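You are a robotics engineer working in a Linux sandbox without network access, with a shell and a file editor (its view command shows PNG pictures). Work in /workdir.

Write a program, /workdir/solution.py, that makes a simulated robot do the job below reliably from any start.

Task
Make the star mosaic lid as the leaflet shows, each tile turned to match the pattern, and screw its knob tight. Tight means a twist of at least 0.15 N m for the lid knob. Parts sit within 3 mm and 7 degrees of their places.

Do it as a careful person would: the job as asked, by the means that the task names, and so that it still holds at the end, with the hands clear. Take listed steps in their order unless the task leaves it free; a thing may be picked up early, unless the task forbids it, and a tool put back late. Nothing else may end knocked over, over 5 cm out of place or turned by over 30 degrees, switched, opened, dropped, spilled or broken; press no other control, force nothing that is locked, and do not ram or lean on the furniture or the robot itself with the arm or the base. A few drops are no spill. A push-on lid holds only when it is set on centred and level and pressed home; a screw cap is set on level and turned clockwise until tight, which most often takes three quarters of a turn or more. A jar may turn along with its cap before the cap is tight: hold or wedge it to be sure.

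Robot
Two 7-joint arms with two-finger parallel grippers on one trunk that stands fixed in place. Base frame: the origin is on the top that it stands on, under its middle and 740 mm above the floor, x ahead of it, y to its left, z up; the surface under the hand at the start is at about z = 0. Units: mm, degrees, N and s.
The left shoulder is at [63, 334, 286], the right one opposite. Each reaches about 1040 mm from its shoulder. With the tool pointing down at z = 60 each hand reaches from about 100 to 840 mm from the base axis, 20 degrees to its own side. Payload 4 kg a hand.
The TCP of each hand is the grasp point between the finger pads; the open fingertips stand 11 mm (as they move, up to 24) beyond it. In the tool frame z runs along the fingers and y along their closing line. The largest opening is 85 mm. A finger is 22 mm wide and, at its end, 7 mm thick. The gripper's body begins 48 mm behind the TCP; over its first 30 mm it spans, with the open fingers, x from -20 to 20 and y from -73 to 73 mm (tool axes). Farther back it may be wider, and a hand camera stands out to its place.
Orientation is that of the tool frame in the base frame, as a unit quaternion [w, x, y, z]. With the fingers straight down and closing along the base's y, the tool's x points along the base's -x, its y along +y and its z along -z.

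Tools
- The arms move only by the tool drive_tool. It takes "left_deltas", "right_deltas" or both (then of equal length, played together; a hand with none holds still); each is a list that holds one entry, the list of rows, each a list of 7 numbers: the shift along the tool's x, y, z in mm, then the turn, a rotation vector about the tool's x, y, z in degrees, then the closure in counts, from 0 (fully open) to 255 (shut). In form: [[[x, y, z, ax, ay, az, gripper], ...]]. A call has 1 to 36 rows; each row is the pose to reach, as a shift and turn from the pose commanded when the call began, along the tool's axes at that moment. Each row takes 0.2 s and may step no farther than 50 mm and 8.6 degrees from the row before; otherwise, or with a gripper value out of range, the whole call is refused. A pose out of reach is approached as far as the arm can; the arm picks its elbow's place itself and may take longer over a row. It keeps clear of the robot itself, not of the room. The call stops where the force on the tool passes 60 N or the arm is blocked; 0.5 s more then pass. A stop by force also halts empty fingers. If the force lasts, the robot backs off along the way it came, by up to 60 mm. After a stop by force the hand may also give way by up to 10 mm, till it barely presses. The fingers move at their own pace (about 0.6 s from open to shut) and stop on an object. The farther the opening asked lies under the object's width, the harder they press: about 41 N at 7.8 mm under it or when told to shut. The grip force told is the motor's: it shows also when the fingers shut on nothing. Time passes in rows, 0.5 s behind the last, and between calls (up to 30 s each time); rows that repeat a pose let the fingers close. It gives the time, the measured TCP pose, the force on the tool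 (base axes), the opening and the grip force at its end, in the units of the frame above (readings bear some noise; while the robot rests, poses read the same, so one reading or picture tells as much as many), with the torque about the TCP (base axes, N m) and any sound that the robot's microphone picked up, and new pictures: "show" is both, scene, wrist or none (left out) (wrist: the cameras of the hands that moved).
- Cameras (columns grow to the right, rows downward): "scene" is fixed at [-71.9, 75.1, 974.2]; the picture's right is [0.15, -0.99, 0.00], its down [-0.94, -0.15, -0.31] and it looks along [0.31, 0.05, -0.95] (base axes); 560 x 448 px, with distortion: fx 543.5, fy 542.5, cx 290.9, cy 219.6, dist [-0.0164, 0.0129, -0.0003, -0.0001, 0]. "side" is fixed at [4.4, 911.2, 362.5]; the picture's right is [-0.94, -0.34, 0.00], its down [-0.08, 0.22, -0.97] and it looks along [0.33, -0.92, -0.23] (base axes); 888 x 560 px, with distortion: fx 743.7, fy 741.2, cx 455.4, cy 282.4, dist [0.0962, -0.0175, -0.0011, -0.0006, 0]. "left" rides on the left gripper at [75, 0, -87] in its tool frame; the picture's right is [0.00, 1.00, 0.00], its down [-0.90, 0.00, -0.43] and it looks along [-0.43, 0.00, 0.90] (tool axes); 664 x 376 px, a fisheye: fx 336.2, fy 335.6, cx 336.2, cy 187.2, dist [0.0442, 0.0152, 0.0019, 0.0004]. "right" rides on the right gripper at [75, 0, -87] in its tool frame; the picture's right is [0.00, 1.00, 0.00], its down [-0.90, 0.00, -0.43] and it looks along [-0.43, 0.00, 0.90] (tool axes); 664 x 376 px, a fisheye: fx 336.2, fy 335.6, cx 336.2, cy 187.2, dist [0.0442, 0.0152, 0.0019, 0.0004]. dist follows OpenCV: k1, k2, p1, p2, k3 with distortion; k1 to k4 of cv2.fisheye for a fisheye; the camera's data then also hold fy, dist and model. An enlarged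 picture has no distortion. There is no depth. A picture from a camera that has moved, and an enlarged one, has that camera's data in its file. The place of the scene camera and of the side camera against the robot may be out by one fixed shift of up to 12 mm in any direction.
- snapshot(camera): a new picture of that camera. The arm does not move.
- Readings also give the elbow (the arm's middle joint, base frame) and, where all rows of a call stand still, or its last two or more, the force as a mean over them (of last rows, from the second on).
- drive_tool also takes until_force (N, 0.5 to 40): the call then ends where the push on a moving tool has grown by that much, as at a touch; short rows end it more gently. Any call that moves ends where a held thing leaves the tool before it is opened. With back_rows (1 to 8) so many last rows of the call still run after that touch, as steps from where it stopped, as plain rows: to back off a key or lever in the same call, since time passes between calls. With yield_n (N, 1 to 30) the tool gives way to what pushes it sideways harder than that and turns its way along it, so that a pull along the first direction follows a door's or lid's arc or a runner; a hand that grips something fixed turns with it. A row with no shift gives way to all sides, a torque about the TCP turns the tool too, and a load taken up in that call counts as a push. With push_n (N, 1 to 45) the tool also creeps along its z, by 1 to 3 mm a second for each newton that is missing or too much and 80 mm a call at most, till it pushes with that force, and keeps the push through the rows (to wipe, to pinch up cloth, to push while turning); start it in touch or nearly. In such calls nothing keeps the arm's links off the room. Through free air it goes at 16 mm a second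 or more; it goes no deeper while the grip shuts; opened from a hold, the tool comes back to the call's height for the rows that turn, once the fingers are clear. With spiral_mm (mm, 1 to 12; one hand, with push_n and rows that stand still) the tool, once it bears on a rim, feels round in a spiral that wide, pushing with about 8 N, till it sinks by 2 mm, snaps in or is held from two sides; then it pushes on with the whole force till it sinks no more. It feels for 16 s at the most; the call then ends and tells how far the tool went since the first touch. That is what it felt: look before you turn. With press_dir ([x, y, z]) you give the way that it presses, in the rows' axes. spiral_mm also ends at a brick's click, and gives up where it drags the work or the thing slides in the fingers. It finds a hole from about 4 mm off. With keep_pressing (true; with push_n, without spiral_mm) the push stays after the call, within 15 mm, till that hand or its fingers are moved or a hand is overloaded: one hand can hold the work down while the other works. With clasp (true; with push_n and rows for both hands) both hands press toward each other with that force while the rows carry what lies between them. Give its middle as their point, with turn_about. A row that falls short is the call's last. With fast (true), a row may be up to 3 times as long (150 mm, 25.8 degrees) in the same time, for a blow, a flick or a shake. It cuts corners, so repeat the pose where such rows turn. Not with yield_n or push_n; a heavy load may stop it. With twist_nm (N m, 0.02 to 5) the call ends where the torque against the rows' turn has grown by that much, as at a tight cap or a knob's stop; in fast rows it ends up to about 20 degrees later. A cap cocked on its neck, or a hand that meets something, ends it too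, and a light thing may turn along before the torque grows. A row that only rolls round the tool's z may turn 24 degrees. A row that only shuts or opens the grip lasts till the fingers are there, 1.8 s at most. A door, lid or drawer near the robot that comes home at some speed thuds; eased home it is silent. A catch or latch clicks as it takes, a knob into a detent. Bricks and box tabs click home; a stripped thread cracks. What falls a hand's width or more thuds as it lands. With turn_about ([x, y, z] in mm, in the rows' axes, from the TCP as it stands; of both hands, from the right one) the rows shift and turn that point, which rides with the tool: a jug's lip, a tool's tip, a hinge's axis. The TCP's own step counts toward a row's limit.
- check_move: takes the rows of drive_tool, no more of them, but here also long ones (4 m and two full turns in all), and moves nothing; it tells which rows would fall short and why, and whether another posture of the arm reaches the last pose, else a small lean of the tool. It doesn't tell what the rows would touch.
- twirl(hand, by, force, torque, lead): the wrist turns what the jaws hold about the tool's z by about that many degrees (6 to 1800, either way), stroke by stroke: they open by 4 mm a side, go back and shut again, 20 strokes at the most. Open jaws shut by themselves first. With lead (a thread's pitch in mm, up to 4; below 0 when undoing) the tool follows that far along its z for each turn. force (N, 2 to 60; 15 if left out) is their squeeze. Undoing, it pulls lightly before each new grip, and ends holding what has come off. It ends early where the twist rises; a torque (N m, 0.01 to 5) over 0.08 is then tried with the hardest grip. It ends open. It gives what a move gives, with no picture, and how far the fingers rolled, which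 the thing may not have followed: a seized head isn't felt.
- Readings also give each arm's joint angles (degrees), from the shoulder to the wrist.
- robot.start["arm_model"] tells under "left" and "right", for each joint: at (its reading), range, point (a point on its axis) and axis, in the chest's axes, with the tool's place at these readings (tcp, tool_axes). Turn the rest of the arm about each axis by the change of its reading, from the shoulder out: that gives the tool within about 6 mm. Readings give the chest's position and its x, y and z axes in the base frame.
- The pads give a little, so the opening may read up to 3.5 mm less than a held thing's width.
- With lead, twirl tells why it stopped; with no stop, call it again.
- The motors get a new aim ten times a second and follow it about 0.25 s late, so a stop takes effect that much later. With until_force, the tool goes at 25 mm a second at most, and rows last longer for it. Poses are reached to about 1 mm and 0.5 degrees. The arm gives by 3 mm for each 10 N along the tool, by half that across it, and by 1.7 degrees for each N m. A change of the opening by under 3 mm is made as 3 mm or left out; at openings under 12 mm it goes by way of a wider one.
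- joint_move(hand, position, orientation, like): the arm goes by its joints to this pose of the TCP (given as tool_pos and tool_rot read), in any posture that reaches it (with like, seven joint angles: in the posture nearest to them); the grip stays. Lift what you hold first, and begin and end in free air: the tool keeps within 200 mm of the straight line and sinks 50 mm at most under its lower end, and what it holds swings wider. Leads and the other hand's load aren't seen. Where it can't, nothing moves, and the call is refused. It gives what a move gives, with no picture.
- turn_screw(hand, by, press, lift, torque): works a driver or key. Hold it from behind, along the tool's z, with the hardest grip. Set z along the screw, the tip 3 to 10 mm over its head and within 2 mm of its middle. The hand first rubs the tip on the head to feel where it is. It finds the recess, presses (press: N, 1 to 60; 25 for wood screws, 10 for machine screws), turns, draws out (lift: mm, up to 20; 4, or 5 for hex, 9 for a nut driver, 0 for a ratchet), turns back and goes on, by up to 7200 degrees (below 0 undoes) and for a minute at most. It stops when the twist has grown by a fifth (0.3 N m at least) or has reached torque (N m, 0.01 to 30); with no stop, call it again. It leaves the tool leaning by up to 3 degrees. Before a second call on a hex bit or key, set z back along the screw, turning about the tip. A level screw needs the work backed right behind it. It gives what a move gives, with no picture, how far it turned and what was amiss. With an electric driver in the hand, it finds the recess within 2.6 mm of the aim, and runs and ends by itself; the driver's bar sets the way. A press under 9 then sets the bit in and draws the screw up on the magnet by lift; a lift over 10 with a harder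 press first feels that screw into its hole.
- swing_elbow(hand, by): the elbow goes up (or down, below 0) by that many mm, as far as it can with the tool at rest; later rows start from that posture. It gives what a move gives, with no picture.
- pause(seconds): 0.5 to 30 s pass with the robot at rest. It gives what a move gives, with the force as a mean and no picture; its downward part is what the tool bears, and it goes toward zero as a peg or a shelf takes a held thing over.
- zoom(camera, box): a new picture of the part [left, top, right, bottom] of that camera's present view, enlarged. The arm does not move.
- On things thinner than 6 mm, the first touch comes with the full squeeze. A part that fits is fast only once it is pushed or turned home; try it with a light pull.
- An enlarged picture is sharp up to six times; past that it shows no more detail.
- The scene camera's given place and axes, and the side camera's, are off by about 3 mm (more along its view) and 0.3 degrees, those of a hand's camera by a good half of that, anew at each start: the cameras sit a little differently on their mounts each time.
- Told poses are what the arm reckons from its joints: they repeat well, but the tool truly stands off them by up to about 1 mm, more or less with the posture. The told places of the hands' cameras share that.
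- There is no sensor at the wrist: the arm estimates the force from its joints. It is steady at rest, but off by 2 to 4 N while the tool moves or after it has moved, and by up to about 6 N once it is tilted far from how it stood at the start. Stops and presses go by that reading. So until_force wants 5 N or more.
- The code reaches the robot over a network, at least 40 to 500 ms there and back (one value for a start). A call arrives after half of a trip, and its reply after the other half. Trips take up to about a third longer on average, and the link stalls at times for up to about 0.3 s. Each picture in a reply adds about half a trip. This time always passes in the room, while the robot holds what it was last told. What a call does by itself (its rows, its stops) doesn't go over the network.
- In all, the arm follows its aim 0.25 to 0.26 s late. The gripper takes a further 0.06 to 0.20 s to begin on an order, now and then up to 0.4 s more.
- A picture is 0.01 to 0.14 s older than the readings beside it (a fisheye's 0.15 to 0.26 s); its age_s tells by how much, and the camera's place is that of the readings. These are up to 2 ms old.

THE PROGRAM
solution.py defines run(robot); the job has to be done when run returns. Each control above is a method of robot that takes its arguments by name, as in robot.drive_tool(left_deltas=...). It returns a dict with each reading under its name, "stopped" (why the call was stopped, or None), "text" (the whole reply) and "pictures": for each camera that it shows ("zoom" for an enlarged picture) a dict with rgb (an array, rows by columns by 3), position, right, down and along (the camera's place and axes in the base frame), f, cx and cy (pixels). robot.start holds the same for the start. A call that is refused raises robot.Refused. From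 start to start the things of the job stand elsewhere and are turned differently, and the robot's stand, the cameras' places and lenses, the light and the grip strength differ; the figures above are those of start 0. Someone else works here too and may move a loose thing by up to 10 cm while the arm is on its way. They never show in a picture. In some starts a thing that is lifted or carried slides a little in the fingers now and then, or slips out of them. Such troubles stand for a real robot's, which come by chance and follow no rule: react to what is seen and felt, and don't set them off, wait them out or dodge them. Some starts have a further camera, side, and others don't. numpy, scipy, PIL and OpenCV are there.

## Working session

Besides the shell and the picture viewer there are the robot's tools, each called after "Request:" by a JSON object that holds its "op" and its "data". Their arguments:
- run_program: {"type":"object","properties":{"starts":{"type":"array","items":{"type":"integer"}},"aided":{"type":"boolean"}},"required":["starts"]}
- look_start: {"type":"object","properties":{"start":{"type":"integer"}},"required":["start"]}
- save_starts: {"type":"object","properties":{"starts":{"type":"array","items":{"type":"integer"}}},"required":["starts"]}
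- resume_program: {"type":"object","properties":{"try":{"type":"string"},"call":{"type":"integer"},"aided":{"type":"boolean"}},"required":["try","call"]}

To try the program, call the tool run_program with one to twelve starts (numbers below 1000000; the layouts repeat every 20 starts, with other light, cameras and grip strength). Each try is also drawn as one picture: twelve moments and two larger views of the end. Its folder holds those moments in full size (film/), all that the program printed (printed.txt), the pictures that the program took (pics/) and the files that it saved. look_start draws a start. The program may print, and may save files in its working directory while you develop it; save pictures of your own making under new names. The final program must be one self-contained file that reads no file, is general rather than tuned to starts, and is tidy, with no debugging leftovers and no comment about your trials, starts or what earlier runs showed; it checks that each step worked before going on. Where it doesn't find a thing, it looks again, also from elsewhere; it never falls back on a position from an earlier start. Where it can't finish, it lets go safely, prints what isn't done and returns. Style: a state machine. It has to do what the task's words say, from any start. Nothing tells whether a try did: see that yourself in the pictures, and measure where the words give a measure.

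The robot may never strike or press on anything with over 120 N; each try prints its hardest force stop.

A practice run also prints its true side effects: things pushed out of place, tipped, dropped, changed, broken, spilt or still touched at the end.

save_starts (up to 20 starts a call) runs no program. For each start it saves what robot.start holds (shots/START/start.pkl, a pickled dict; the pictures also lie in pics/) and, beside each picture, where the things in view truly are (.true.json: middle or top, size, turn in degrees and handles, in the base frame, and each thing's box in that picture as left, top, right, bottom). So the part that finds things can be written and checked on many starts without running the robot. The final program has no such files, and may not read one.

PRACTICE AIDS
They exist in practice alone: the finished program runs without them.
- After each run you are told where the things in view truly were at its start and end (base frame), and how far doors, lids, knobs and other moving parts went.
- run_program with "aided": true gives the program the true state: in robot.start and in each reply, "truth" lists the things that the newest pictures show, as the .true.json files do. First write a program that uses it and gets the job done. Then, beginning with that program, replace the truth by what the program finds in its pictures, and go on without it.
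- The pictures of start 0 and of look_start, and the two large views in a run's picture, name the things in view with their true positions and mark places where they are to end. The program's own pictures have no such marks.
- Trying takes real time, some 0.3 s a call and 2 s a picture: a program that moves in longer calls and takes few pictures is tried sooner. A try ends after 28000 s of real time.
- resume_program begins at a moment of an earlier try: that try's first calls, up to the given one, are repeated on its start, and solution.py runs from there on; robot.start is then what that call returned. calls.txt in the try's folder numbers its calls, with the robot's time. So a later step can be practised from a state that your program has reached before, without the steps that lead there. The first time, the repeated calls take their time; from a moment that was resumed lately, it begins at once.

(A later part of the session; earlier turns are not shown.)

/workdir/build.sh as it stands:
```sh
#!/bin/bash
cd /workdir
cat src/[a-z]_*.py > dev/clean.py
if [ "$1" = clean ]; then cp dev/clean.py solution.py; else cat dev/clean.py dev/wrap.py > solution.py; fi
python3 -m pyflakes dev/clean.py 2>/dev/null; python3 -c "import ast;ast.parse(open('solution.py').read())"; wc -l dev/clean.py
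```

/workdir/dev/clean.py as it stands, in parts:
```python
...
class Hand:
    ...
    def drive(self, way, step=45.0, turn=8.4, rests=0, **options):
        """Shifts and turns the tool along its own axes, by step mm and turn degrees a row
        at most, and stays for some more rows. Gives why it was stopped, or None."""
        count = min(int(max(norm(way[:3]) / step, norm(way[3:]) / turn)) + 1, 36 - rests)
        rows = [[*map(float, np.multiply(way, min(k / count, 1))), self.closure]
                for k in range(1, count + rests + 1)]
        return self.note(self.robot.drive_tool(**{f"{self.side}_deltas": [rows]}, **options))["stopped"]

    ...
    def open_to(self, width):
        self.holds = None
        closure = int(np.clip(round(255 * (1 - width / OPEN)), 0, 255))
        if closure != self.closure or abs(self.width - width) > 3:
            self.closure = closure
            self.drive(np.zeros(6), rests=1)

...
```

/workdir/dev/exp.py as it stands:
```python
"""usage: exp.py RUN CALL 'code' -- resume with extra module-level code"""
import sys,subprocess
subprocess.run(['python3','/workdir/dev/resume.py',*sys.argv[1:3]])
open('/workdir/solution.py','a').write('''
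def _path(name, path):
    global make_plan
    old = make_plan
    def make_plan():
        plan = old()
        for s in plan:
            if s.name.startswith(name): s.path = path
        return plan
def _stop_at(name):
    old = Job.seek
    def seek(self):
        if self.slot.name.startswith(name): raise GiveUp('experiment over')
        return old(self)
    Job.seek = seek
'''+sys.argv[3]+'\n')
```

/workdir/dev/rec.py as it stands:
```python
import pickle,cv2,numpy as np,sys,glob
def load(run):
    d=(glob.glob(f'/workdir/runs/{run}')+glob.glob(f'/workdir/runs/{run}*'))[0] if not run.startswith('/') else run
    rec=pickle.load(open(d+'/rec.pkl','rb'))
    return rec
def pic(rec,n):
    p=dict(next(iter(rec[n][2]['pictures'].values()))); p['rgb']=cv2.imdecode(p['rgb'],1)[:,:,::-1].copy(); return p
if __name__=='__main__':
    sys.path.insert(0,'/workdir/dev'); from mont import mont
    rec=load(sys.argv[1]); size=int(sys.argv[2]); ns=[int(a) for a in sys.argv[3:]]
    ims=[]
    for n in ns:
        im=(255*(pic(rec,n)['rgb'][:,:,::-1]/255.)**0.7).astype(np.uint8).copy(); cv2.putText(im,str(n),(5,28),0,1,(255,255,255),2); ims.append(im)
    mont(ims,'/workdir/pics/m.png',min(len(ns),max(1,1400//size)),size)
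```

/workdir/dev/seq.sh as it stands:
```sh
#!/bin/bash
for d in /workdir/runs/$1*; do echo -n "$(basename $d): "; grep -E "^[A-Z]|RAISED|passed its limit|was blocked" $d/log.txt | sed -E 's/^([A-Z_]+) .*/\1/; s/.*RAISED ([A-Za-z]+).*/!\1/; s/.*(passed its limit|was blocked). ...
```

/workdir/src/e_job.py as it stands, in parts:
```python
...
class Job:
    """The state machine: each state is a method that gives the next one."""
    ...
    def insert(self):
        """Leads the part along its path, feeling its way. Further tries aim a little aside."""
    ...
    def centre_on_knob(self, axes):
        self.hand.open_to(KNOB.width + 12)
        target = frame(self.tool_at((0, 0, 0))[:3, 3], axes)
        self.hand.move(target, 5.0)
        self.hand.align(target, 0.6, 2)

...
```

View /workdir/runs/032_start77/film.png

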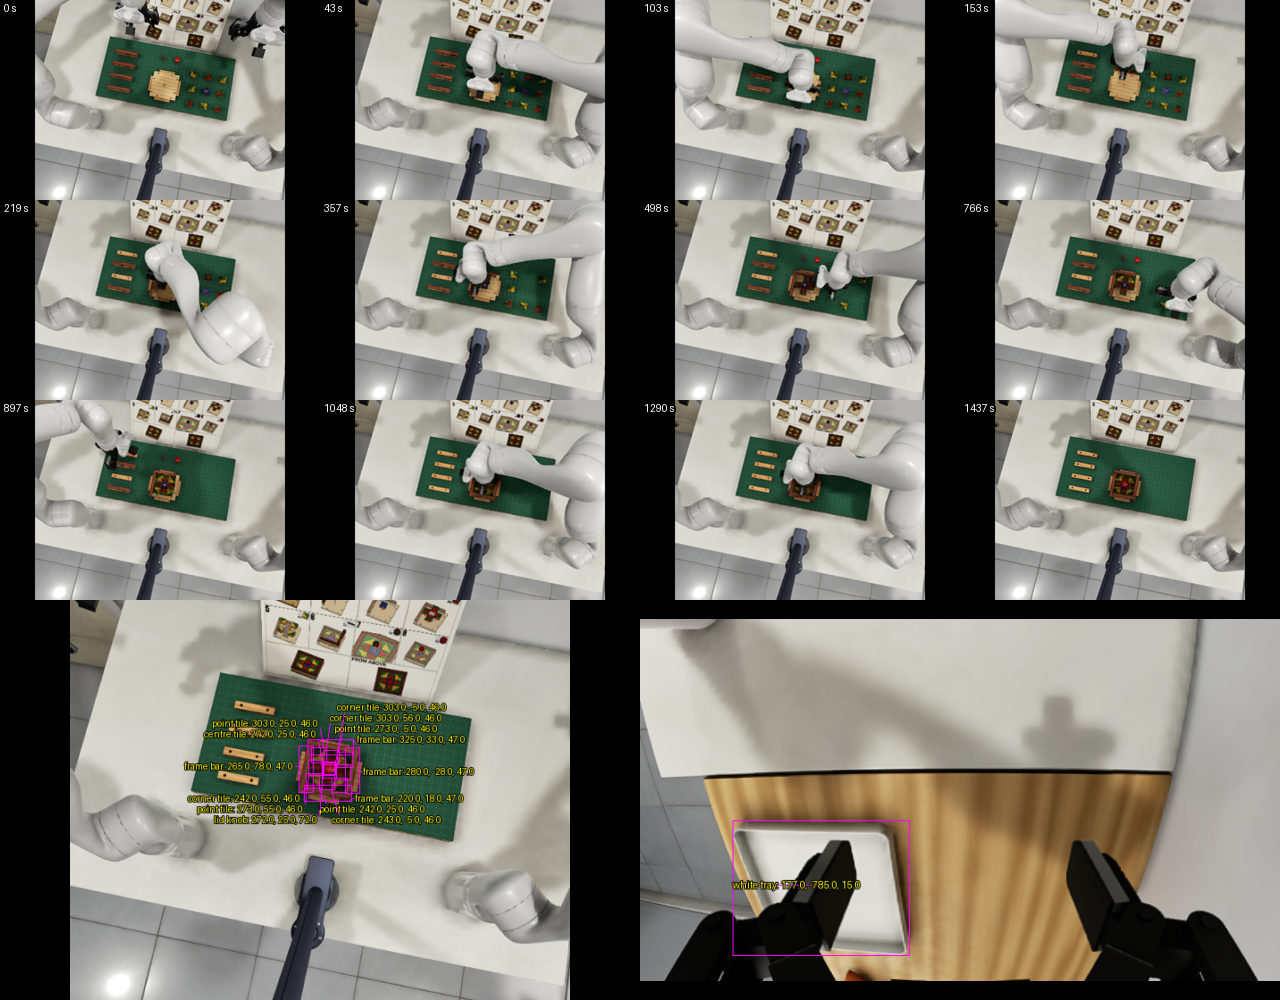

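```bash
cd /workdir && python3 - <<'E'
import sys,glob
sys.path.insert(0,'dev')
from rec import load
import numpy as np
ang=dict(zip((60,61,62,63,64,65,66,67,68,69,77,79),(15,12,11,16,18,10,11,20,11,12,18,11)))
for s in ang:
    L=load(f'032_start{s}')
    tw=[(i,c) for i,c in enumerate(L) if 'twist_nm' in c[1]]
    h='left' if 'left_deltas' in tw[0][1][1] else 'right'
    print(s,h,'grip',np.median([c[2][h+'_finger_force'] for i,c in tw]),'strokes',len(tw)-1,'deg',ang[s],'first call',tw[0][0])
E
```

```text
60 left grip 38.65 strokes 3 deg 15 first call 504
61 right grip 39.9 strokes 3 deg 12 first call 481
62 right grip 34.7 strokes 3 deg 11 first call 623
63 right grip 25.85 strokes 15 deg 16 first call 502
64 right grip 34.7 strokes 9 deg 18 first call 503
65 right grip 26.8 strokes 12 deg 10 first call 446
66 right grip 33.849999999999994 strokes 3 deg 11 first call 475
67 right grip 39.95 strokes 5 deg 20 first call 464
68 right grip 27.9 strokes 9 deg 11 first call 511
69 right grip 31.9 strokes 5 deg 12 first call 468
77 right grip 29.0 strokes 24 deg 18 first call 596
79 right grip 24.75 strokes 9 deg 11 first call 505
```

```bash
cd /workdir && cat > dev/x4.py <<'E'
def _tighten(self):
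    hand, axes = self.hand, self.hand.pose[:3, :3]
    res=[]
    for k in range(30):
        hand.open_to(0)
        hand.drive(np.array([0, 0, 0, 0, 0, 60.0]), turn=4.1)
        self.centre_on_knob(axes)
        if k%3==2:
            o=self.robot.snapshot(camera=hand.side)
            res+=[x['yaw'] for x in o['truth'] if 'knob' in x['name']]
    print(res,[l[l.find('SOUND'):] for l in _lines if 'SOUND' in l])
    self.tight=True
    return self.check
Job.tighten=_tighten
E
python3 dev/exp.py 032_start67 463 "$(cat dev/x4.py)"
```

```text
1624 dev/clean.py
resume at call 462 tighten 14
```

Request:
{"op": "resume_program", "data": {"try": "032_start67", "call": 462, "aided": true}}

```text
start 67: the program ran to its end; ended at 1172 s after 148 calls; force stops 0; side effects: none; picture: runs/033_start67/film.png
truly, at the start (base frame, mm): frame bar middle [217.0, 230.0, 44.0], turned -90.0 degrees; frame bar middle [275.0, 230.0, 44.0], turned -90.0 degrees; frame bar middle [333.0, 230.0, 44.0], turned -90.0 degrees; frame bar middle [391.0, 230.0, 44.0], turned -90.0 degrees; centre tile middle [282.0, -168.0, 34.0], turned -90.0 degrees; point tile middle [212.0, -100.0, 34.0], turned 0.0 degrees; point tile middle [212.0, -236.0, 34.0], turned -90.0 degrees; point tile middle [282.0, -236.0, 34.0], turned -180.0 degrees; point tile middle [352.0, -168.0, 34.0], turned -90.0 degrees; corner tile middle [212.0, -168.0, 34.0], turned 90.0 degrees; corner tile middle [282.0, -100.0, 34.0], turned 0.0 degrees; corner tile middle [352.0, -100.0, 34.0], turned -90.0 degrees; corner tile middle [352.0, -236.0, 34.0], turned 0.0 degrees; wooden collar middle [407.0, 60.0, 32.0], turned -90.0 degrees; lid knob middle [407.0, -10.0, 36.0], turned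 -90.0 degrees; mosaic lid leaflet middle [583.0, 25.0, 133.0], turned -89.0 degrees
truly, at the end (base frame, mm): frame bar middle [220.0, 19.0, 47.0], turned -91.0 degrees; frame bar middle [279.0, -28.0, 47.0], turned -1.0 degrees; frame bar middle [266.0, 78.0, 47.0], turned 179.0 degrees; frame bar middle [325.0, 31.0, 47.0], turned -91.0 degrees; centre tile middle [272.0, 26.0, 46.0], turned -91.0 degrees; point tile middle [242.0, 26.0, 46.0], turned 89.0 degrees; point tile middle [272.0, -5.0, 46.0], turned 179.0 degrees; point tile middle [273.0, 56.0, 46.0], turned -1.0 degrees; point tile middle [303.0, 25.0, 46.0], turned -91.0 degrees; corner tile middle [243.0, 56.0, 46.0], turned 89.0 degrees; corner tile middle [302.0, -5.0, 46.0], turned -91.0 degrees; corner tile middle [303.0, 55.0, 46.0], turned -1.0 degrees; corner tile middle [241.0, -4.0, 46.0], turned 179.0 degrees; wooden collar middle [272.0, 26.0, 58.0], turned -93.0 degrees; lid knob middle [272.0, 25.0, 72.0], turned -123.0 degrees; white tray middle [177.0, -785.0, 15.0], turned -90.0 degrees
[-111.0, -112.0, -114.0, -115.0, -116.0, -118.0, -119.0, -120.0, -121.0, -123.0] []
calls 610 real 545 {}
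```

```bash
cd /workdir && W=1200 dev/seq.sh 032_start62; awk '/^SEEK near left corner/{p=1} /^SEEK near right/{p=0} p' runs/032_start62/log.txt | grep -E '^[A-Z]|RAISED|hunt|255.0\]' | sed -E 's/ j=\[.*\]//; s/ F=\[[^]]*\]//' | cut -c1-190 | head -70
```

```text
032_start62: ......... !slip LOCATE !slip LOCATE LOCATE !slip LOCATE RESCUE SET_DOWN LOCATE SEEK GRASP BRING INSERT !Slipped RECOVER CHECK ....SEEK GRASP BRING INSERT SCREW TIGHTEN CHECK FINISH 

SEEK near left corner tile
GRASP near left corner tile
  #315 t=612.6 r n=2 d=[0.0, 0.0, 0.0, 0.0, 0.0, 0.0, 255.0]  -> p=[352.4, -150.2, 60.1] w=30.0
BRING near left corner tile
  #316 t=614.1 r n=4 d=[-0.1, 0.0, -52.0, 0.0, 0.0, -0.0, 255.0]  -> p=[352.3, -150.0, 112.5] w=0.0 STOP stopped in row 4 (right hand): the held thing left the tool; the commanded pose is no
  RAISED Slipped [ 352.49 -150.     26.9 ]
RECOVER near left corner tile
LOCATE near left corner tile
  #317 t=615.0 r n=1 d=[0.0, 0.0, -1.4, 0.0, -0.0, -0.0, 255.0]  -> p=[352.5, -150.1, 113.5] w=0.0
  hunt corner tile about [ 352. -150.] mid=[ 346.51 -151.05   33.18] x=[ 0. -1. -0.] up=[ 0.03 -0.    1.  ] score=1.66 (6.4s)
SEEK near left corner tile
GRASP near left corner tile
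  #347 t=679.0 r n=2 d=[0.0, 0.0, 0.0, 0.0, 0.0, 0.0, 255.0]  -> p=[346.8, -152.1, 60.5] w=30.0
BRING near left corner tile
  #348 t=680.5 r n=4 d=[0.3, -0.1, -52.0, -0.0, 0.0, 0.0, 255.0]  -> p=[346.8, -151.6, 112.7] w=30.0
  #349 t=682.4 r n=11 d=[77.3, -56.1, 0.7, -0.5, 0.3, 89.7, 255.0]  -> p=[315.3, -107.3, 113.0] w=0.0 STOP stopped in row 7 (right hand): the held thing left the tool; the commanded pose is 
  RAISED Slipped [ 347.04 -151.44   79.1 ]
RECOVER near left corner tile
LOCATE near left corner tile
  hunt corner tile about [ 347. -151.] mid=[ 329.91 -109.58   33.54] x=[-0.5  -0.86 -0.04] up=[-0.02 -0.04  1.  ] score=1.69 (9.0s)
LOCATE near left corner tile
  hunt corner tile about [ 330. -110.] mid=[ 330.02 -109.81   33.25] x=[-0.49 -0.87 -0.02] up=[-0.01 -0.02  1.  ] score=1.71 (6.5s)
SEEK near left corner tile
GRASP near left corner tile
  #401 t=789.9 r n=2 d=[0.0, 0.0, 0.0, 0.0, 0.0, 0.0, 255.0]  -> p=[330.1, -111.0, 60.0] w=30.0
BRING near left corner tile
  #402 t=791.4 r n=4 d=[-0.1, -0.2, -52.0, 0.0, 0.0, 0.0, 255.0]  -> p=[329.6, -111.8, 111.8] w=30.0
  #403 t=794.1 r n=10 d=[28.3, -68.8, 0.1, 0.2, 0.3, 75.6, 255.0]  -> p=[283.0, -53.1, 111.9] w=30.0
  #404 t=794.9 r n=9 d=[-59.8, -43.4, 0.2, -0.1, 0.3, 75.6, 255.0]  -> p=[282.2, -51.7, 111.8] w=0.0 STOP stopped in row 1 (right hand): the held thing left the tool; the commanded pose is n
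  RAISED Slipped [282.82 -52.92  78.8 ]
RECOVER near left corner tile
LOCATE near left corner tile
  #405 t=795.8 r n=1 d=[-0.0, -0.0, -2.1, -0.0, -0.0, 0.0, 255.0]  -> p=[282.5, -51.4, 113.6] w=0.0
  hunt corner tile about [283. -53.] mid=[283.01 -53.13  59.51] x=[-0.98  0.18  0.01] up=[0.02 0.02 1.  ] score=0.88 (6.3s)
RESCUE near left corner tile
  #432 t=860.5 r n=2 d=[0.0, 0.0, 0.0, 0.0, 0.0, 0.0, 255.0]  -> p=[282.9, -53.1, 82.5] w=30.0
SET_DOWN near left corner tile
  #433 t=862.2 r n=2 d=[0.7, 0.3, -26.9, 0.0, 0.0, -0.0, 255.0]  -> p=[283.0, -52.6, 109.0] w=30.0
  #434 t=863.8 r n=4 d=[72.6, -63.2, 1.3, 0.7, -1.4, -10.3, 255.0]  -> p=[332.1, -136.0, 108.9] w=30.0
  #435 t=867.5 r n=15 d=[0.1, -0.0, 44.0, 0.0, 0.0, -0.0, 255.0] {'until_force': 9.0} -> p=[332.4, -135.4, 64.8] w=30.0
  #436 t=870.5 r n=14 d=[0.0, -0.0, 14.0, -0.0, 0.0, -0.0, 255.0] {'until_force': 7.0} -> p=[332.6, -135.4, 56.8] w=30.0 STOP stopped in row 12 (right hand): the force on the tool changed by
LOCATE near left corner tile
  hunt corner tile about [ 333. -135.] mid=[ 332.96 -134.27   33.43] x=[-1.   -0.01 -0.01] up=[-0.01 -0.02  1.  ] score=1.61 (5.4s)
SEEK near left corner tile
GRASP near left corner tile
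  #467 t=928.5 r n=2 d=[0.0, 0.0, 0.0, 0.0, 0.0, 0.0, 255.0]  -> p=[333.3, -134.7, 60.0] w=30.0
BRING near left corner tile
  #468 t=930.0 r n=4 d=[-0.2, -0.2, -52.0, -0.0, -0.0, -0.0, 255.0]  -> p=[333.1, -134.7, 112.3] w=30.0
  #469 t=932.9 r n=11 d=[96.5, 138.6, -0.6, 0.0, 0.4, 90.2, 255.0]  -> p=[235.6, 3.5, 111.7] w=30.0
INSERT near left corner tile
  #472 t=937.8 r n=11 d=[-0.4, 0.4, 21.2, -0.0, 0.0, 0.0, 255.0] {'until_force': 9.0} -> p=[236.4, 2.8, 90.3] w=30.0
  #473 t=938.9 r n=2 d=[0.1, 0.3, -0.2, -0.1, -0.3, -0.0, 255.0]  -> p=[236.4, 3.0, 90.6] w=30.0
  #474 t=940.0 r n=2 d=[-0.1, 0.3, 0.1, -0.1, -0.3, -0.0, 255.0]  -> p=[237.2, 2.5, 90.2] w=30.0
  #475 t=941.1 r n=2 d=[0.3, -0.3, -0.2, 0.3, 0.2, -0.0, 255.0]  -> p=[237.3, 3.6, 91.3] w=30.0
  #476 t=942.2 r n=2 d=[-0.6, -0.4, 0.7, -0.1, 0.1, 0.0, 255.0]  -> p=[236.3, 2.7, 90.2] w=30.0
  #477 t=943.5 r n=3 d=[2.1, -0.0, -0.0, 0.0, 0.0, -0.0, 255.0] {'until_force': 9.0} -> p=[236.8, 4.8, 90.2] w=30.0
  #478 t=945.4 r n=13 d=[0.1, 0.0, 13.0, 0.0, 0.0, -0.0, 255.0] {'until_force': 9.0} -> p=[236.5, 4.6, 83.8] w=0.0 STOP stopped in row 7 (right hand): the held thing left the tool; the comma
  RAISED Slipped [236.67   5.55  55.61]
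RECOVER near left corner tile
CHECK near left corner tile
  #479 t=946.6 r n=3 d=[-0.3, -0.1, -30.1, 0.0, 0.0, -0.0, 255.0]  -> p=[236.5, 4.4, 113.9] w=0.0
```

```bash
cd /workdir && for r in 018 019 024 032; do echo "run $r ($(ls -d runs/${r}_start* | wc -l) starts)"; for d in runs/${r}_start*; do awk -v d=$(basename $d) '/^[A-Z]/{s=$0} /RAISED Slipped/{printf "   %s: %s\n", d, s}' $d/log.txt; done; done
```

```text
run 018 (10 starts)
   018_start17: BRING far right corner tile
   018_start7: BRING centre tile
   018_start7: BRING near left corner tile
   018_start8: BRING far bar
   018_start8: BRING left bar
   018_start8: INSERT far point tile
   018_start8: BRING far left corner tile
   018_start8: BRING far left corner tile
   018_start8: BRING near left corner tile
run 019 (10 starts)
   019_start39: BRING far left corner tile
   019_start39: INSERT far left corner tile
run 024 (12 starts)
   024_start21: BRING near left corner tile
   024_start27: BRING right point tile
   024_start27: BRING near right corner tile
   024_start27: BRING near right corner tile
   024_start28: BRING near right corner tile
   024_start31: BRING near point tile
   024_start31: BRING near left corner tile
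   024_start32: BRING left point tile
   024_start34: BRING near point tile
   024_start34: BRING right bar
run 032 (12 starts)
   032_start62: BRING near left corner tile
   032_start62: BRING near left corner tile
   032_start62: BRING near left corner tile
   032_start62: INSERT near left corner tile
   032_start68: BRING far right corner tile
   032_start77: BRING far right corner tile
```

```bash
cd /workdir && ./build.sh && cp -r src dev/src_v4
```

```text
1624 dev/clean.py
```

Request:
{"op": "run_program", "data": {"starts": [70,71,72,73,74,75,76,78,180,181,182,183]}}

```text
start 70: the program ran to its end; ended at 1061 s after 537 calls; force stops 0; side effects: none; picture: runs/034_start70/film.png
truly, at the start (base frame, mm): frame bar middle [217.0, 280.0, 44.0], turned -90.0 degrees; frame bar middle [275.0, 280.0, 44.0], turned -90.0 degrees; frame bar middle [333.0, 280.0, 44.0], turned -90.0 degrees; frame bar middle [391.0, 280.0, 44.0], turned -90.0 degrees; centre tile middle [282.0, -118.0, 34.0], turned -90.0 degrees; point tile middle [212.0, -50.0, 34.0], turned 0.0 degrees; point tile middle [212.0, -186.0, 34.0], turned -90.0 degrees; point tile middle [282.0, -186.0, 34.0], turned -180.0 degrees; point tile middle [352.0, -118.0, 34.0], turned -90.0 degrees; corner tile middle [212.0, -118.0, 34.0], turned 90.0 degrees; corner tile middle [282.0, -50.0, 34.0], turned 0.0 degrees; corner tile middle [352.0, -50.0, 34.0], turned -90.0 degrees; corner tile middle [352.0, -186.0, 34.0], turned 0.0 degrees; wooden collar middle [407.0, 110.0, 32.0], turned -90.0 degrees; lid knob middle [407.0, 40.0, 36.0], turned -90.0 degrees; mosaic lid leaflet middle [600.0, 132.0, 133.0], turned -90.0 degrees
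truly, at the end (base frame, mm): frame bar middle [219.0, 67.0, 47.0], turned -89.0 degrees; frame bar middle [264.0, 128.0, 47.0], turned -180.0 degrees; frame bar middle [325.0, 83.0, 47.0], turned -89.0 degrees; frame bar middle [280.0, 22.0, 47.0], turned 1.0 degrees; centre tile middle [273.0, 75.0, 46.0], turned -90.0 degrees; point tile middle [273.0, 45.0, 46.0], turned 180.0 degrees; point tile middle [242.0, 75.0, 46.0], turned 90.0 degrees; point tile middle [303.0, 75.0, 46.0], turned -90.0 degrees; point tile middle [272.0, 105.0, 46.0], turned 1.0 degrees; corner tile middle [243.0, 45.0, 46.0], turned 180.0 degrees; corner tile middle [302.0, 105.0, 46.0], turned 1.0 degrees; corner tile middle [303.0, 45.0, 46.0], turned -90.0 degrees; corner tile middle [242.0, 105.0, 46.0], turned 91.0 degrees; wooden collar middle [272.0, 75.0, 58.0], turned -90.0 degrees; lid knob middle [272.0, 75.0, 72.0], turned -95.0 degrees; white tray middle [177.0, -735.0, 15.0], turned -90.0 degrees
calls 537 real 1331 {}

start 71: the program ran to its end; ended at 1169 s after 595 calls; force stops 0; side effects: none; picture: runs/034_start71/film.png
truly, at the start (base frame, mm): frame bar middle [217.0, 230.0, 44.0], turned -90.0 degrees; frame bar middle [275.0, 230.0, 44.0], turned -90.0 degrees; frame bar middle [333.0, 230.0, 44.0], turned -90.0 degrees; frame bar middle [391.0, 230.0, 44.0], turned -90.0 degrees; centre tile middle [282.0, -168.0, 34.0], turned -90.0 degrees; point tile middle [212.0, -100.0, 34.0], turned 0.0 degrees; point tile middle [212.0, -236.0, 34.0], turned -90.0 degrees; point tile middle [282.0, -236.0, 34.0], turned 180.0 degrees; point tile middle [352.0, -168.0, 34.0], turned -90.0 degrees; corner tile middle [212.0, -168.0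, 34.0], turned 90.0 degrees; corner tile middle [282.0, -100.0, 34.0], turned 0.0 degrees; corner tile middle [352.0, -100.0, 34.0], turned -90.0 degrees; corner tile middle [352.0, -236.0, 34.0], turned 0.0 degrees; wooden collar middle [407.0, 60.0, 32.0], turned -90.0 degrees; lid knob middle [407.0, -10.0, 36.0], turned -90.0 degrees; mosaic lid leaflet middle [592.0, 49.0, 133.0], turned -93.0 degrees
truly, at the end (base frame, mm): frame bar middle [254.0, 145.0, 34.0], turned 0.0 degrees; frame bar middle [280.0, -27.0, 47.0], turned -1.0 degrees; frame bar middle [266.0, 78.0, 47.0], turned 180.0 degrees; frame bar middle [325.0, 33.0, 47.0], turned -90.0 degrees; centre tile middle [272.0, 25.0, 46.0], turned -90.0 degrees; point tile middle [273.0, 56.0, 46.0], turned 0.0 degrees; point tile middle [272.0, -5.0, 46.0], turned 180.0 degrees; point tile middle [303.0, 25.0, 46.0], turned -90.0 degrees; point tile middle [241.0, 26.0, 46.0], turned 90.0 degrees; corner tile middle [242.0, -5.0, 46.0], turned 180.0 degrees; corner tile middle [303.0, 55.0, 46.0], turned 0.0 degrees; corner tile middle [303.0, -5.0, 46.0], turned -90.0 degrees; corner tile middle [243.0, 56.0, 46.0], turned 90.0 degrees; wooden collar middle [407.0, 60.0, 32.0], turned -90.0 degrees; lid knob middle [407.0, -10.0, 36.0], turned -90.0 degrees; white tray middle [177.0, -785.0, 15.0], turned -90.0 degrees
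Giving up: handing over failed for the near bar
Not done: near bar, collar, knob
calls 595 real 1293 {}

start 72: the program ran to its end; ended at 1251 s after 613 calls; force stops 0; side effects: none; picture: runs/034_start72/film.png
truly, at the start (base frame, mm): frame bar middle [267.0, 280.0, 44.0], turned -90.0 degrees; frame bar middle [325.0, 280.0, 44.0], turned -90.0 degrees; frame bar middle [383.0, 280.0, 44.0], turned -90.0 degrees; frame bar middle [441.0, 280.0, 44.0], turned -90.0 degrees; centre tile middle [332.0, -118.0, 34.0], turned -90.0 degrees; point tile middle [262.0, -50.0, 34.0], turned 0.0 degrees; point tile middle [262.0, -186.0, 34.0], turned -90.0 degrees; point tile middle [332.0, -186.0, 34.0], turned -180.0 degrees; point tile middle [402.0, -118.0, 34.0], turned -90.0 degrees; corner tile middle [262.0, -118.0, 34.0], turned 90.0 degrees; corner tile middle [332.0, -50.0, 34.0], turned 0.0 degrees; corner tile middle [402.0, -50.0, 34.0], turned -90.0 degrees; corner tile middle [402.0, -186.0, 34.0], turned 0.0 degrees; wooden collar middle [457.0, 110.0, 32.0], turned -90.0 degrees; lid knob middle [457.0, 40.0, 36.0], turned -90.0 degrees; lid blank middle [322.0, 75.0, 50.0], turned -90.0 degrees
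truly, at the end (base frame, mm): frame bar middle [270.0, 67.0, 47.0], turned -89.0 degrees; frame bar middle [330.0, 23.0, 47.0], turned 1.0 degrees; frame bar middle [314.0, 128.0, 47.0], turned 1.0 degrees; frame bar middle [375.0, 83.0, 47.0], turned -89.0 degrees; centre tile middle [322.0, 75.0, 46.0], turned -89.0 degrees; point tile middle [323.0, 45.0, 46.0], turned -179.0 degrees; point tile middle [292.0, 76.0, 46.0], turned 91.0 degrees; point tile middle [322.0, 106.0, 46.0], turned 1.0 degrees; point tile middle [353.0, 76.0, 46.0], turned -89.0 degrees; corner tile middle [292.0, 45.0, 46.0], turned -179.0 degrees; corner tile middle [352.0, 106.0, 46.0], turned 0.0 degrees; corner tile middle [353.0, 46.0, 46.0], turned -89.0 degrees; corner tile middle [292.0, 106.0, 46.0], turned 91.0 degrees; wooden collar middle [322.0, 75.0, 58.0], turned -90.0 degrees; lid knob middle [322.0, 75.0, 72.0], turned -95.0 degrees; white tray middle [227.0, -735.0, 15.0], turned -90.0 degrees
calls 613 real 1450 {}

start 73: the program ran to its end; ended at 1166 s after 496 calls; force stops 0; side effects: none; picture: runs/034_start73/film.png
truly, at the start (base frame, mm): frame bar middle [217.0, 230.0, 44.0], turned -90.0 degrees; frame bar middle [275.0, 230.0, 44.0], turned -90.0 degrees; frame bar middle [333.0, 230.0, 44.0], turned -90.0 degrees; frame bar middle [391.0, 230.0, 44.0], turned -90.0 degrees; centre tile middle [282.0, -168.0, 34.0], turned -90.0 degrees; point tile middle [212.0, -100.0, 34.0], turned 0.0 degrees; point tile middle [212.0, -236.0, 34.0], turned -90.0 degrees; point tile middle [282.0, -236.0, 34.0], turned -180.0 degrees; point tile middle [352.0, -168.0, 34.0], turned -90.0 degrees; corner tile middle [212.0, -168.0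, 34.0], turned 90.0 degrees; corner tile middle [282.0, -100.0, 34.0], turned 0.0 degrees; corner tile middle [352.0, -100.0, 34.0], turned -90.0 degrees; corner tile middle [352.0, -236.0, 34.0], turned 0.0 degrees; wooden collar middle [407.0, 60.0, 32.0], turned -90.0 degrees; lid knob middle [407.0, -10.0, 36.0], turned -90.0 degrees; lid blank middle [272.0, 25.0, 50.0], turned -90.0 degrees
truly, at the end (base frame, mm): frame bar middle [220.0, 17.0, 47.0], turned -89.0 degrees; frame bar middle [325.0, 33.0, 47.0], turned -89.0 degrees; frame bar middle [280.0, -27.0, 47.0], turned 1.0 degrees; frame bar middle [265.0, 78.0, 47.0], turned 1.0 degrees; centre tile middle [272.0, 25.0, 46.0], turned -89.0 degrees; point tile middle [272.0, -5.0, 46.0], turned -179.0 degrees; point tile middle [242.0, 25.0, 46.0], turned 91.0 degrees; point tile middle [272.0, 56.0, 46.0], turned 1.0 degrees; point tile middle [303.0, 26.0, 46.0], turned -89.0 degrees; corner tile middle [242.0, -5.0, 46.0], turned -179.0 degrees; corner tile middle [302.0, 56.0, 46.0], turned 1.0 degrees; corner tile middle [303.0, -4.0, 46.0], turned -89.0 degrees; corner tile middle [242.0, 55.0, 46.0], turned 91.0 degrees; wooden collar middle [272.0, 26.0, 58.0], turned -90.0 degrees; lid knob middle [272.0, 25.0, 72.0], turned -105.0 degrees; white tray middle [177.0, -785.0, 15.0], turned -90.0 degrees
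calls 496 real 1420 {}

start 74: the program ran to its end; ended at 1001 s after 518 calls; force stops 0; side effects: none; picture: runs/034_start74/film.png
truly, at the start (base frame, mm): frame bar middle [217.0, 230.0, 44.0], turned -90.0 degrees; frame bar middle [275.0, 230.0, 44.0], turned -90.0 degrees; frame bar middle [333.0, 230.0, 44.0], turned -90.0 degrees; frame bar middle [391.0, 230.0, 44.0], turned -90.0 degrees; centre tile middle [282.0, -168.0, 34.0], turned -90.0 degrees; point tile middle [212.0, -100.0, 34.0], turned 0.0 degrees; point tile middle [212.0, -236.0, 34.0], turned -90.0 degrees; point tile middle [282.0, -236.0, 34.0], turned -180.0 degrees; point tile middle [352.0, -168.0, 34.0], turned -90.0 degrees; corner tile middle [212.0, -168.0, 34.0], turned 90.0 degrees; corner tile middle [282.0, -100.0, 34.0], turned 0.0 degrees; corner tile middle [352.0, -100.0, 34.0], turned -90.0 degrees; corner tile middle [352.0, -236.0, 34.0], turned 0.0 degrees; wooden collar middle [407.0, 60.0, 32.0], turned -90.0 degrees; lid knob middle [407.0, -10.0, 36.0], turned -90.0 degrees; mosaic lid leaflet middle [587.0, 49.0, 133.0], turned -92.0 degrees
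truly, at the end (base frame, mm): frame bar middle [219.0, 17.0, 47.0], turned 91.0 degrees; frame bar middle [324.0, 33.0, 47.0], turned -89.0 degrees; frame bar middle [264.0, 78.0, 47.0], turned 1.0 degrees; frame bar middle [280.0, -27.0, 47.0], turned -179.0 degrees; centre tile middle [272.0, 25.0, 46.0], turned -90.0 degrees; point tile middle [241.0, 25.0, 46.0], turned 91.0 degrees; point tile middle [271.0, 56.0, 46.0], turned 1.0 degrees; point tile middle [302.0, 26.0, 46.0], turned -90.0 degrees; point tile middle [272.0, -5.0, 46.0], turned -179.0 degrees; corner tile middle [242.0, -5.0, 46.0], turned -179.0 degrees; corner tile middle [302.0, -5.0, 46.0], turned -89.0 degrees; corner tile middle [301.0, 56.0, 46.0], turned 1.0 degrees; corner tile middle [241.0, 55.0, 46.0], turned 91.0 degrees; wooden collar middle [272.0, 26.0, 58.0], turned -90.0 degrees; lid knob middle [272.0, 25.0, 72.0], turned -103.0 degrees; white tray middle [177.0, -785.0, 15.0], turned -90.0 degrees
calls 518 real 1281 {}

start 75: the program ran to its end; ended at 1115 s after 547 calls; force stops 0; side effects: none; picture: runs/034_start75/film.png
truly, at the start (base frame, mm): frame bar middle [217.0, 280.0, 44.0], turned -90.0 degrees; frame bar middle [275.0, 280.0, 44.0], turned -90.0 degrees; frame bar middle [333.0, 280.0, 44.0], turned -90.0 degrees; frame bar middle [391.0, 280.0, 44.0], turned -90.0 degrees; centre tile middle [282.0, -118.0, 34.0], turned -90.0 degrees; point tile middle [212.0, -50.0, 34.0], turned 0.0 degrees; point tile middle [212.0, -186.0, 34.0], turned -90.0 degrees; point tile middle [282.0, -186.0, 34.0], turned 180.0 degrees; point tile middle [352.0, -118.0, 34.0], turned -90.0 degrees; corner tile middle [212.0, -118.0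, 34.0], turned 90.0 degrees; corner tile middle [282.0, -50.0, 34.0], turned 0.0 degrees; corner tile middle [352.0, -50.0, 34.0], turned -90.0 degrees; corner tile middle [352.0, -186.0, 34.0], turned 0.0 degrees; wooden collar middle [407.0, 110.0, 32.0], turned -90.0 degrees; lid knob middle [407.0, 40.0, 36.0], turned -90.0 degrees; mosaic lid leaflet middle [597.0, 117.0, 133.0], turned -90.0 degrees
truly, at the end (base frame, mm): frame bar middle [220.0, 67.0, 47.0], turned -89.0 degrees; frame bar middle [325.0, 83.0, 47.0], turned -89.0 degrees; frame bar middle [264.0, 128.0, 47.0], turned 1.0 degrees; frame bar middle [280.0, 22.0, 47.0], turned 1.0 degrees; centre tile middle [272.0, 76.0, 46.0], turned -90.0 degrees; point tile middle [273.0, 45.0, 46.0], turned -180.0 degrees; point tile middle [242.0, 75.0, 46.0], turned 91.0 degrees; point tile middle [272.0, 106.0, 46.0], turned 1.0 degrees; point tile middle [303.0, 76.0, 46.0], turned -89.0 degrees; corner tile middle [243.0, 45.0, 46.0], turned -179.0 degrees; corner tile middle [302.0, 106.0, 46.0], turned 1.0 degrees; corner tile middle [303.0, 46.0, 46.0], turned -89.0 degrees; corner tile middle [242.0, 105.0, 46.0], turned 91.0 degrees; wooden collar middle [273.0, 76.0, 58.0], turned -91.0 degrees; lid knob middle [272.0, 75.0, 72.0], turned -100.0 degrees; white tray middle [177.0, -735.0, 15.0], turned -90.0 degrees
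calls 547 real 1472 {}

start 76: the program ran to its end; ended at 1037 s after 525 calls; force stops 0; side effects: none; picture: runs/034_start76/film.png
truly, at the start (base frame, mm): frame bar middle [267.0, 180.0, 44.0], turned -90.0 degrees; frame bar middle [325.0, 180.0, 44.0], turned -90.0 degrees; frame bar middle [383.0, 180.0, 44.0], turned -90.0 degrees; frame bar middle [441.0, 180.0, 44.0], turned -90.0 degrees; centre tile middle [332.0, -218.0, 34.0], turned -90.0 degrees; point tile middle [262.0, -150.0, 34.0], turned 0.0 degrees; point tile middle [262.0, -286.0, 34.0], turned -90.0 degrees; point tile middle [332.0, -286.0, 34.0], turned -180.0 degrees; point tile middle [402.0, -218.0, 34.0], turned -90.0 degrees; corner tile middle [262.0, -218.0, 34.0], turned 90.0 degrees; corner tile middle [332.0, -150.0, 34.0], turned 0.0 degrees; corner tile middle [402.0, -150.0, 34.0], turned -90.0 degrees; corner tile middle [402.0, -286.0, 34.0], turned 0.0 degrees; wooden collar middle [457.0, 10.0, 32.0], turned -90.0 degrees; lid knob middle [457.0, -60.0, 36.0], turned -90.0 degrees; mosaic lid leaflet middle [630.0, -44.0, 133.0], turned -90.0 degrees
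truly, at the end (base frame, mm): frame bar middle [270.0, -32.0, 47.0], turned -90.0 degrees; frame bar middle [375.0, -18.0, 47.0], turned -90.0 degrees; frame bar middle [330.0, -78.0, 47.0], turned -180.0 degrees; frame bar middle [315.0, 28.0, 47.0], turned -180.0 degrees; centre tile middle [322.0, -25.0, 46.0], turned -90.0 degrees; point tile middle [322.0, 6.0, 46.0], turned 0.0 degrees; point tile middle [323.0, -56.0, 46.0], turned -180.0 degrees; point tile middle [292.0, -25.0, 46.0], turned 90.0 degrees; point tile middle [353.0, -24.0, 46.0], turned -90.0 degrees; corner tile middle [293.0, -55.0, 46.0], turned 180.0 degrees; corner tile middle [353.0, 6.0, 46.0], turned 0.0 degrees; corner tile middle [353.0, -55.0, 46.0], turned -90.0 degrees; corner tile middle [292.0, 5.0, 46.0], turned 90.0 degrees; wooden collar middle [323.0, -25.0, 58.0], turned -91.0 degrees; lid knob middle [322.0, -25.0, 72.0], turned -99.0 degrees
calls 525 real 1401 {}

start 78: the program ran to its end; ended at 1280 s after 523 calls; force stops 0; side effects: none; picture: runs/034_start78/film.png
truly, at the start (base frame, mm): frame bar middle [267.0, 180.0, 44.0], turned -90.0 degrees; frame bar middle [325.0, 180.0, 44.0], turned -90.0 degrees; frame bar middle [383.0, 180.0, 44.0], turned -90.0 degrees; frame bar middle [441.0, 180.0, 44.0], turned -90.0 degrees; centre tile middle [332.0, -218.0, 34.0], turned -90.0 degrees; point tile middle [262.0, -150.0, 34.0], turned 0.0 degrees; point tile middle [262.0, -286.0, 34.0], turned -90.0 degrees; point tile middle [332.0, -286.0, 34.0], turned 180.0 degrees; point tile middle [402.0, -218.0, 34.0], turned -90.0 degrees; corner tile middle [262.0, -218.0, 34.0], turned 90.0 degrees; corner tile middle [332.0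, -150.0, 34.0], turned 0.0 degrees; corner tile middle [402.0, -150.0, 34.0], turned -90.0 degrees; corner tile middle [402.0, -286.0, 34.0], turned 0.0 degrees; wooden collar middle [457.0, 10.0, 32.0], turned -90.0 degrees; lid knob middle [457.0, -60.0, 36.0], turned -90.0 degrees; mosaic lid leaflet middle [640.0, -62.0, 133.0], turned -91.0 degrees
truly, at the end (base frame, mm): frame bar middle [270.0, -33.0, 47.0], turned -89.0 degrees; frame bar middle [315.0, 28.0, 47.0], turned 1.0 degrees; frame bar middle [330.0, -78.0, 47.0], turned 1.0 degrees; frame bar middle [375.0, -17.0, 47.0], turned -89.0 degrees; centre tile middle [323.0, -26.0, 46.0], turned -90.0 degrees; point tile middle [323.0, -56.0, 46.0], turned -180.0 degrees; point tile middle [322.0, 6.0, 46.0], turned 0.0 degrees; point tile middle [293.0, -25.0, 46.0], turned 90.0 degrees; point tile middle [353.0, -25.0, 46.0], turned -89.0 degrees; corner tile middle [293.0, -55.0, 46.0], turned -179.0 degrees; corner tile middle [352.0, 6.0, 46.0], turned 0.0 degrees; corner tile middle [292.0, 5.0, 46.0], turned 90.0 degrees; corner tile middle [353.0, -55.0, 46.0], turned -89.0 degrees; wooden collar middle [323.0, -25.0, 58.0], turned -90.0 degrees; lid knob middle [322.0, -25.0, 72.0], turned -103.0 degrees
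calls 523 real 1515 {}

start 180: the program ran to its end; ended at 1039 s after 524 calls; force stops 0; side effects: none; picture: runs/034_start180/film.png
truly, at the start (base frame, mm): frame bar middle [217.0, 330.0, 44.0], turned -90.0 degrees; frame bar middle [275.0, 330.0, 44.0], turned -90.0 degrees; frame bar middle [333.0, 330.0, 44.0], turned -90.0 degrees; frame bar middle [391.0, 330.0, 44.0], turned -90.0 degrees; centre tile middle [282.0, -68.0, 34.0], turned -90.0 degrees; point tile middle [212.0, 0.0, 34.0], turned 0.0 degrees; point tile middle [212.0, -136.0, 34.0], turned -90.0 degrees; point tile middle [282.0, -136.0, 34.0], turned 180.0 degrees; point tile middle [352.0, -68.0, 34.0], turned -90.0 degrees; corner tile middle [212.0, -68.0, 34.0], turned 90.0 degrees; corner tile middle [282.0, 0.0, 34.0], turned 0.0 degrees; corner tile middle [352.0, 0.0, 34.0], turned -90.0 degrees; corner tile middle [352.0, -136.0, 34.0], turned 0.0 degrees; wooden collar middle [407.0, 160.0, 32.0], turned -90.0 degrees; lid knob middle [407.0, 90.0, 36.0], turned -90.0 degrees; mosaic lid leaflet middle [583.0, 215.0, 133.0], turned -89.0 degrees
truly, at the end (base frame, mm): frame bar middle [220.0, 117.0, 47.0], turned -89.0 degrees; frame bar middle [265.0, 178.0, 47.0], turned 1.0 degrees; frame bar middle [279.0, 72.0, 47.0], turned -179.0 degrees; frame bar middle [325.0, 133.0, 47.0], turned -89.0 degrees; centre tile middle [272.0, 125.0, 46.0], turned -90.0 degrees; point tile middle [272.0, 156.0, 46.0], turned 0.0 degrees; point tile middle [242.0, 125.0, 46.0], turned 90.0 degrees; point tile middle [272.0, 95.0, 46.0], turned -179.0 degrees; point tile middle [302.0, 125.0, 46.0], turned -89.0 degrees; corner tile middle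 [242.0, 94.0, 46.0], turned -179.0 degrees; corner tile middle [302.0, 155.0, 46.0], turned 1.0 degrees; corner tile middle [242.0, 155.0, 46.0], turned 90.0 degrees; corner tile middle [303.0, 95.0, 46.0], turned -89.0 degrees; wooden collar middle [273.0, 125.0, 58.0], turned -91.0 degrees; lid knob middle [272.0, 125.0, 72.0], turned -102.0 degrees; white tray middle [177.0, -685.0, 15.0], turned -90.0 degrees
calls 524 real 1381 {}

start 181: the program ran to its end; ended at 962 s after 483 calls; force stops 0; side effects: none; picture: runs/034_start181/film.png
truly, at the start (base frame, mm): frame bar middle [217.0, 230.0, 44.0], turned -90.0 degrees; frame bar middle [275.0, 230.0, 44.0], turned -90.0 degrees; frame bar middle [333.0, 230.0, 44.0], turned -90.0 degrees; frame bar middle [391.0, 230.0, 44.0], turned -90.0 degrees; centre tile middle [282.0, -168.0, 34.0], turned -90.0 degrees; point tile middle [212.0, -100.0, 34.0], turned 0.0 degrees; point tile middle [212.0, -236.0, 34.0], turned -90.0 degrees; point tile middle [282.0, -236.0, 34.0], turned -180.0 degrees; point tile middle [352.0, -168.0, 34.0], turned -90.0 degrees; corner tile middle [212.0, -168.0, 34.0], turned 90.0 degrees; corner tile middle [282.0, -100.0, 34.0], turned 0.0 degrees; corner tile middle [352.0, -100.0, 34.0], turned -90.0 degrees; corner tile middle [352.0, -236.0, 34.0], turned 0.0 degrees; wooden collar middle [407.0, 60.0, 32.0], turned -90.0 degrees; lid knob middle [407.0, -10.0, 36.0], turned -90.0 degrees; mosaic lid leaflet middle [592.0, 66.0, 133.0], turned -92.0 degrees
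truly, at the end (base frame, mm): frame bar middle [219.0, 17.0, 47.0], turned -89.0 degrees; frame bar middle [264.0, 77.0, 47.0], turned 1.0 degrees; frame bar middle [280.0, -28.0, 47.0], turned 1.0 degrees; frame bar middle [325.0, 33.0, 47.0], turned -89.0 degrees; centre tile middle [272.0, 25.0, 46.0], turned -89.0 degrees; point tile middle [242.0, 24.0, 46.0], turned 91.0 degrees; point tile middle [273.0, -5.0, 46.0], turned -179.0 degrees; point tile middle [302.0, 26.0, 46.0], turned -89.0 degrees; point tile middle [271.0, 55.0, 46.0], turned 1.0 degrees; corner tile middle [241.0, 55.0, 46.0], turned 91.0 degrees; corner tile middle [301.0, 56.0, 46.0], turned 1.0 degrees; corner tile middle [303.0, -4.0, 46.0], turned -89.0 degrees; corner tile middle [242.0, -6.0, 46.0], turned -179.0 degrees; wooden collar middle [272.0, 25.0, 58.0], turned -89.0 degrees; lid knob middle [272.0, 25.0, 72.0], turned -110.0 degrees; white tray middle [177.0, -785.0, 15.0], turned -90.0 degrees
calls 483 real 1290 {}

start 182: the program ran to its end; ended at 1245 s after 606 calls; force stops 0; side effects: none; picture: runs/034_start182/film.png
truly, at the start (base frame, mm): frame bar middle [217.0, 180.0, 44.0], turned -90.0 degrees; frame bar middle [275.0, 180.0, 44.0], turned -90.0 degrees; frame bar middle [333.0, 180.0, 44.0], turned -90.0 degrees; frame bar middle [391.0, 180.0, 44.0], turned -90.0 degrees; centre tile middle [282.0, -218.0, 34.0], turned -90.0 degrees; point tile middle [212.0, -150.0, 34.0], turned 0.0 degrees; point tile middle [212.0, -286.0, 34.0], turned -90.0 degrees; point tile middle [282.0, -286.0, 34.0], turned -180.0 degrees; point tile middle [352.0, -218.0, 34.0], turned -90.0 degrees; corner tile middle [212.0, -218.0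, 34.0], turned 90.0 degrees; corner tile middle [282.0, -150.0, 34.0], turned 0.0 degrees; corner tile middle [352.0, -150.0, 34.0], turned -90.0 degrees; corner tile middle [352.0, -286.0, 34.0], turned 0.0 degrees; wooden collar middle [407.0, 10.0, 32.0], turned -90.0 degrees; lid knob middle [407.0, -60.0, 36.0], turned -90.0 degrees; mosaic lid leaflet middle [594.0, -11.0, 133.0], turned -88.0 degrees
truly, at the end (base frame, mm): frame bar middle [220.0, -32.0, 47.0], turned -90.0 degrees; frame bar middle [265.0, 28.0, 47.0], turned -180.0 degrees; frame bar middle [280.0, -77.0, 47.0], turned 0.0 degrees; frame bar middle [325.0, -18.0, 47.0], turned -90.0 degrees; centre tile middle [272.0, -25.0, 46.0], turned -90.0 degrees; point tile middle [242.0, -24.0, 46.0], turned 90.0 degrees; point tile middle [273.0, 5.0, 46.0], turned 0.0 degrees; point tile middle [273.0, -55.0, 46.0], turned 180.0 degrees; point tile middle [303.0, -25.0, 46.0], turned -90.0 degrees; corner tile middle [243.0, -55.0, 46.0], turned 180.0 degrees; corner tile middle [243.0, 6.0, 46.0], turned 90.0 degrees; corner tile middle [303.0, 6.0, 46.0], turned 0.0 degrees; corner tile middle [303.0, -55.0, 46.0], turned -90.0 degrees; wooden collar middle [272.0, -25.0, 58.0], turned -90.0 degrees; lid knob middle [272.0, -25.0, 72.0], turned -101.0 degrees
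calls 606 real 1714 {}

start 183: the program ran to its end; ended at 1105 s after 497 calls; force stops 0; side effects: none; picture: runs/034_start183/film.png
truly, at the start (base frame, mm): frame bar middle [217.0, 230.0, 44.0], turned -90.0 degrees; frame bar middle [275.0, 230.0, 44.0], turned -90.0 degrees; frame bar middle [333.0, 230.0, 44.0], turned -90.0 degrees; frame bar middle [391.0, 230.0, 44.0], turned -90.0 degrees; centre tile middle [282.0, -168.0, 34.0], turned -90.0 degrees; point tile middle [212.0, -100.0, 34.0], turned 0.0 degrees; point tile middle [212.0, -236.0, 34.0], turned -90.0 degrees; point tile middle [282.0, -236.0, 34.0], turned -180.0 degrees; point tile middle [352.0, -168.0, 34.0], turned -90.0 degrees; corner tile middle [212.0, -168.0, 34.0], turned 90.0 degrees; corner tile middle [282.0, -100.0, 34.0], turned 0.0 degrees; corner tile middle [352.0, -100.0, 34.0], turned -90.0 degrees; corner tile middle [352.0, -236.0, 34.0], turned 0.0 degrees; wooden collar middle [407.0, 60.0, 32.0], turned -90.0 degrees; lid knob middle [407.0, -10.0, 36.0], turned -90.0 degrees; mosaic lid leaflet middle [592.0, 4.0, 133.0], turned -90.0 degrees
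truly, at the end (base frame, mm): frame bar middle [219.0, 17.0, 47.0], turned -89.0 degrees; frame bar middle [324.0, 33.0, 47.0], turned -89.0 degrees; frame bar middle [280.0, -28.0, 47.0], turned -179.0 degrees; frame bar middle [264.0, 77.0, 47.0], turned 1.0 degrees; centre tile middle [272.0, 25.0, 46.0], turned -90.0 degrees; point tile middle [241.0, 25.0, 46.0], turned 91.0 degrees; point tile middle [272.0, -5.0, 46.0], turned -179.0 degrees; point tile middle [271.0, 56.0, 46.0], turned 1.0 degrees; point tile middle [302.0, 26.0, 46.0], turned -89.0 degrees; corner tile middle [302.0, -4.0, 46.0], turned -89.0 degrees; corner tile middle [301.0, 56.0, 46.0], turned 1.0 degrees; corner tile middle [241.0, 55.0, 46.0], turned 91.0 degrees; corner tile middle [242.0, -5.0, 46.0], turned -179.0 degrees; wooden collar middle [272.0, 25.0, 58.0], turned -90.0 degrees; lid knob middle [272.0, 25.0, 72.0], turned -100.0 degrees; white tray middle [177.0, -785.0, 15.0], turned -90.0 degrees
calls 497 real 1366 {}
```

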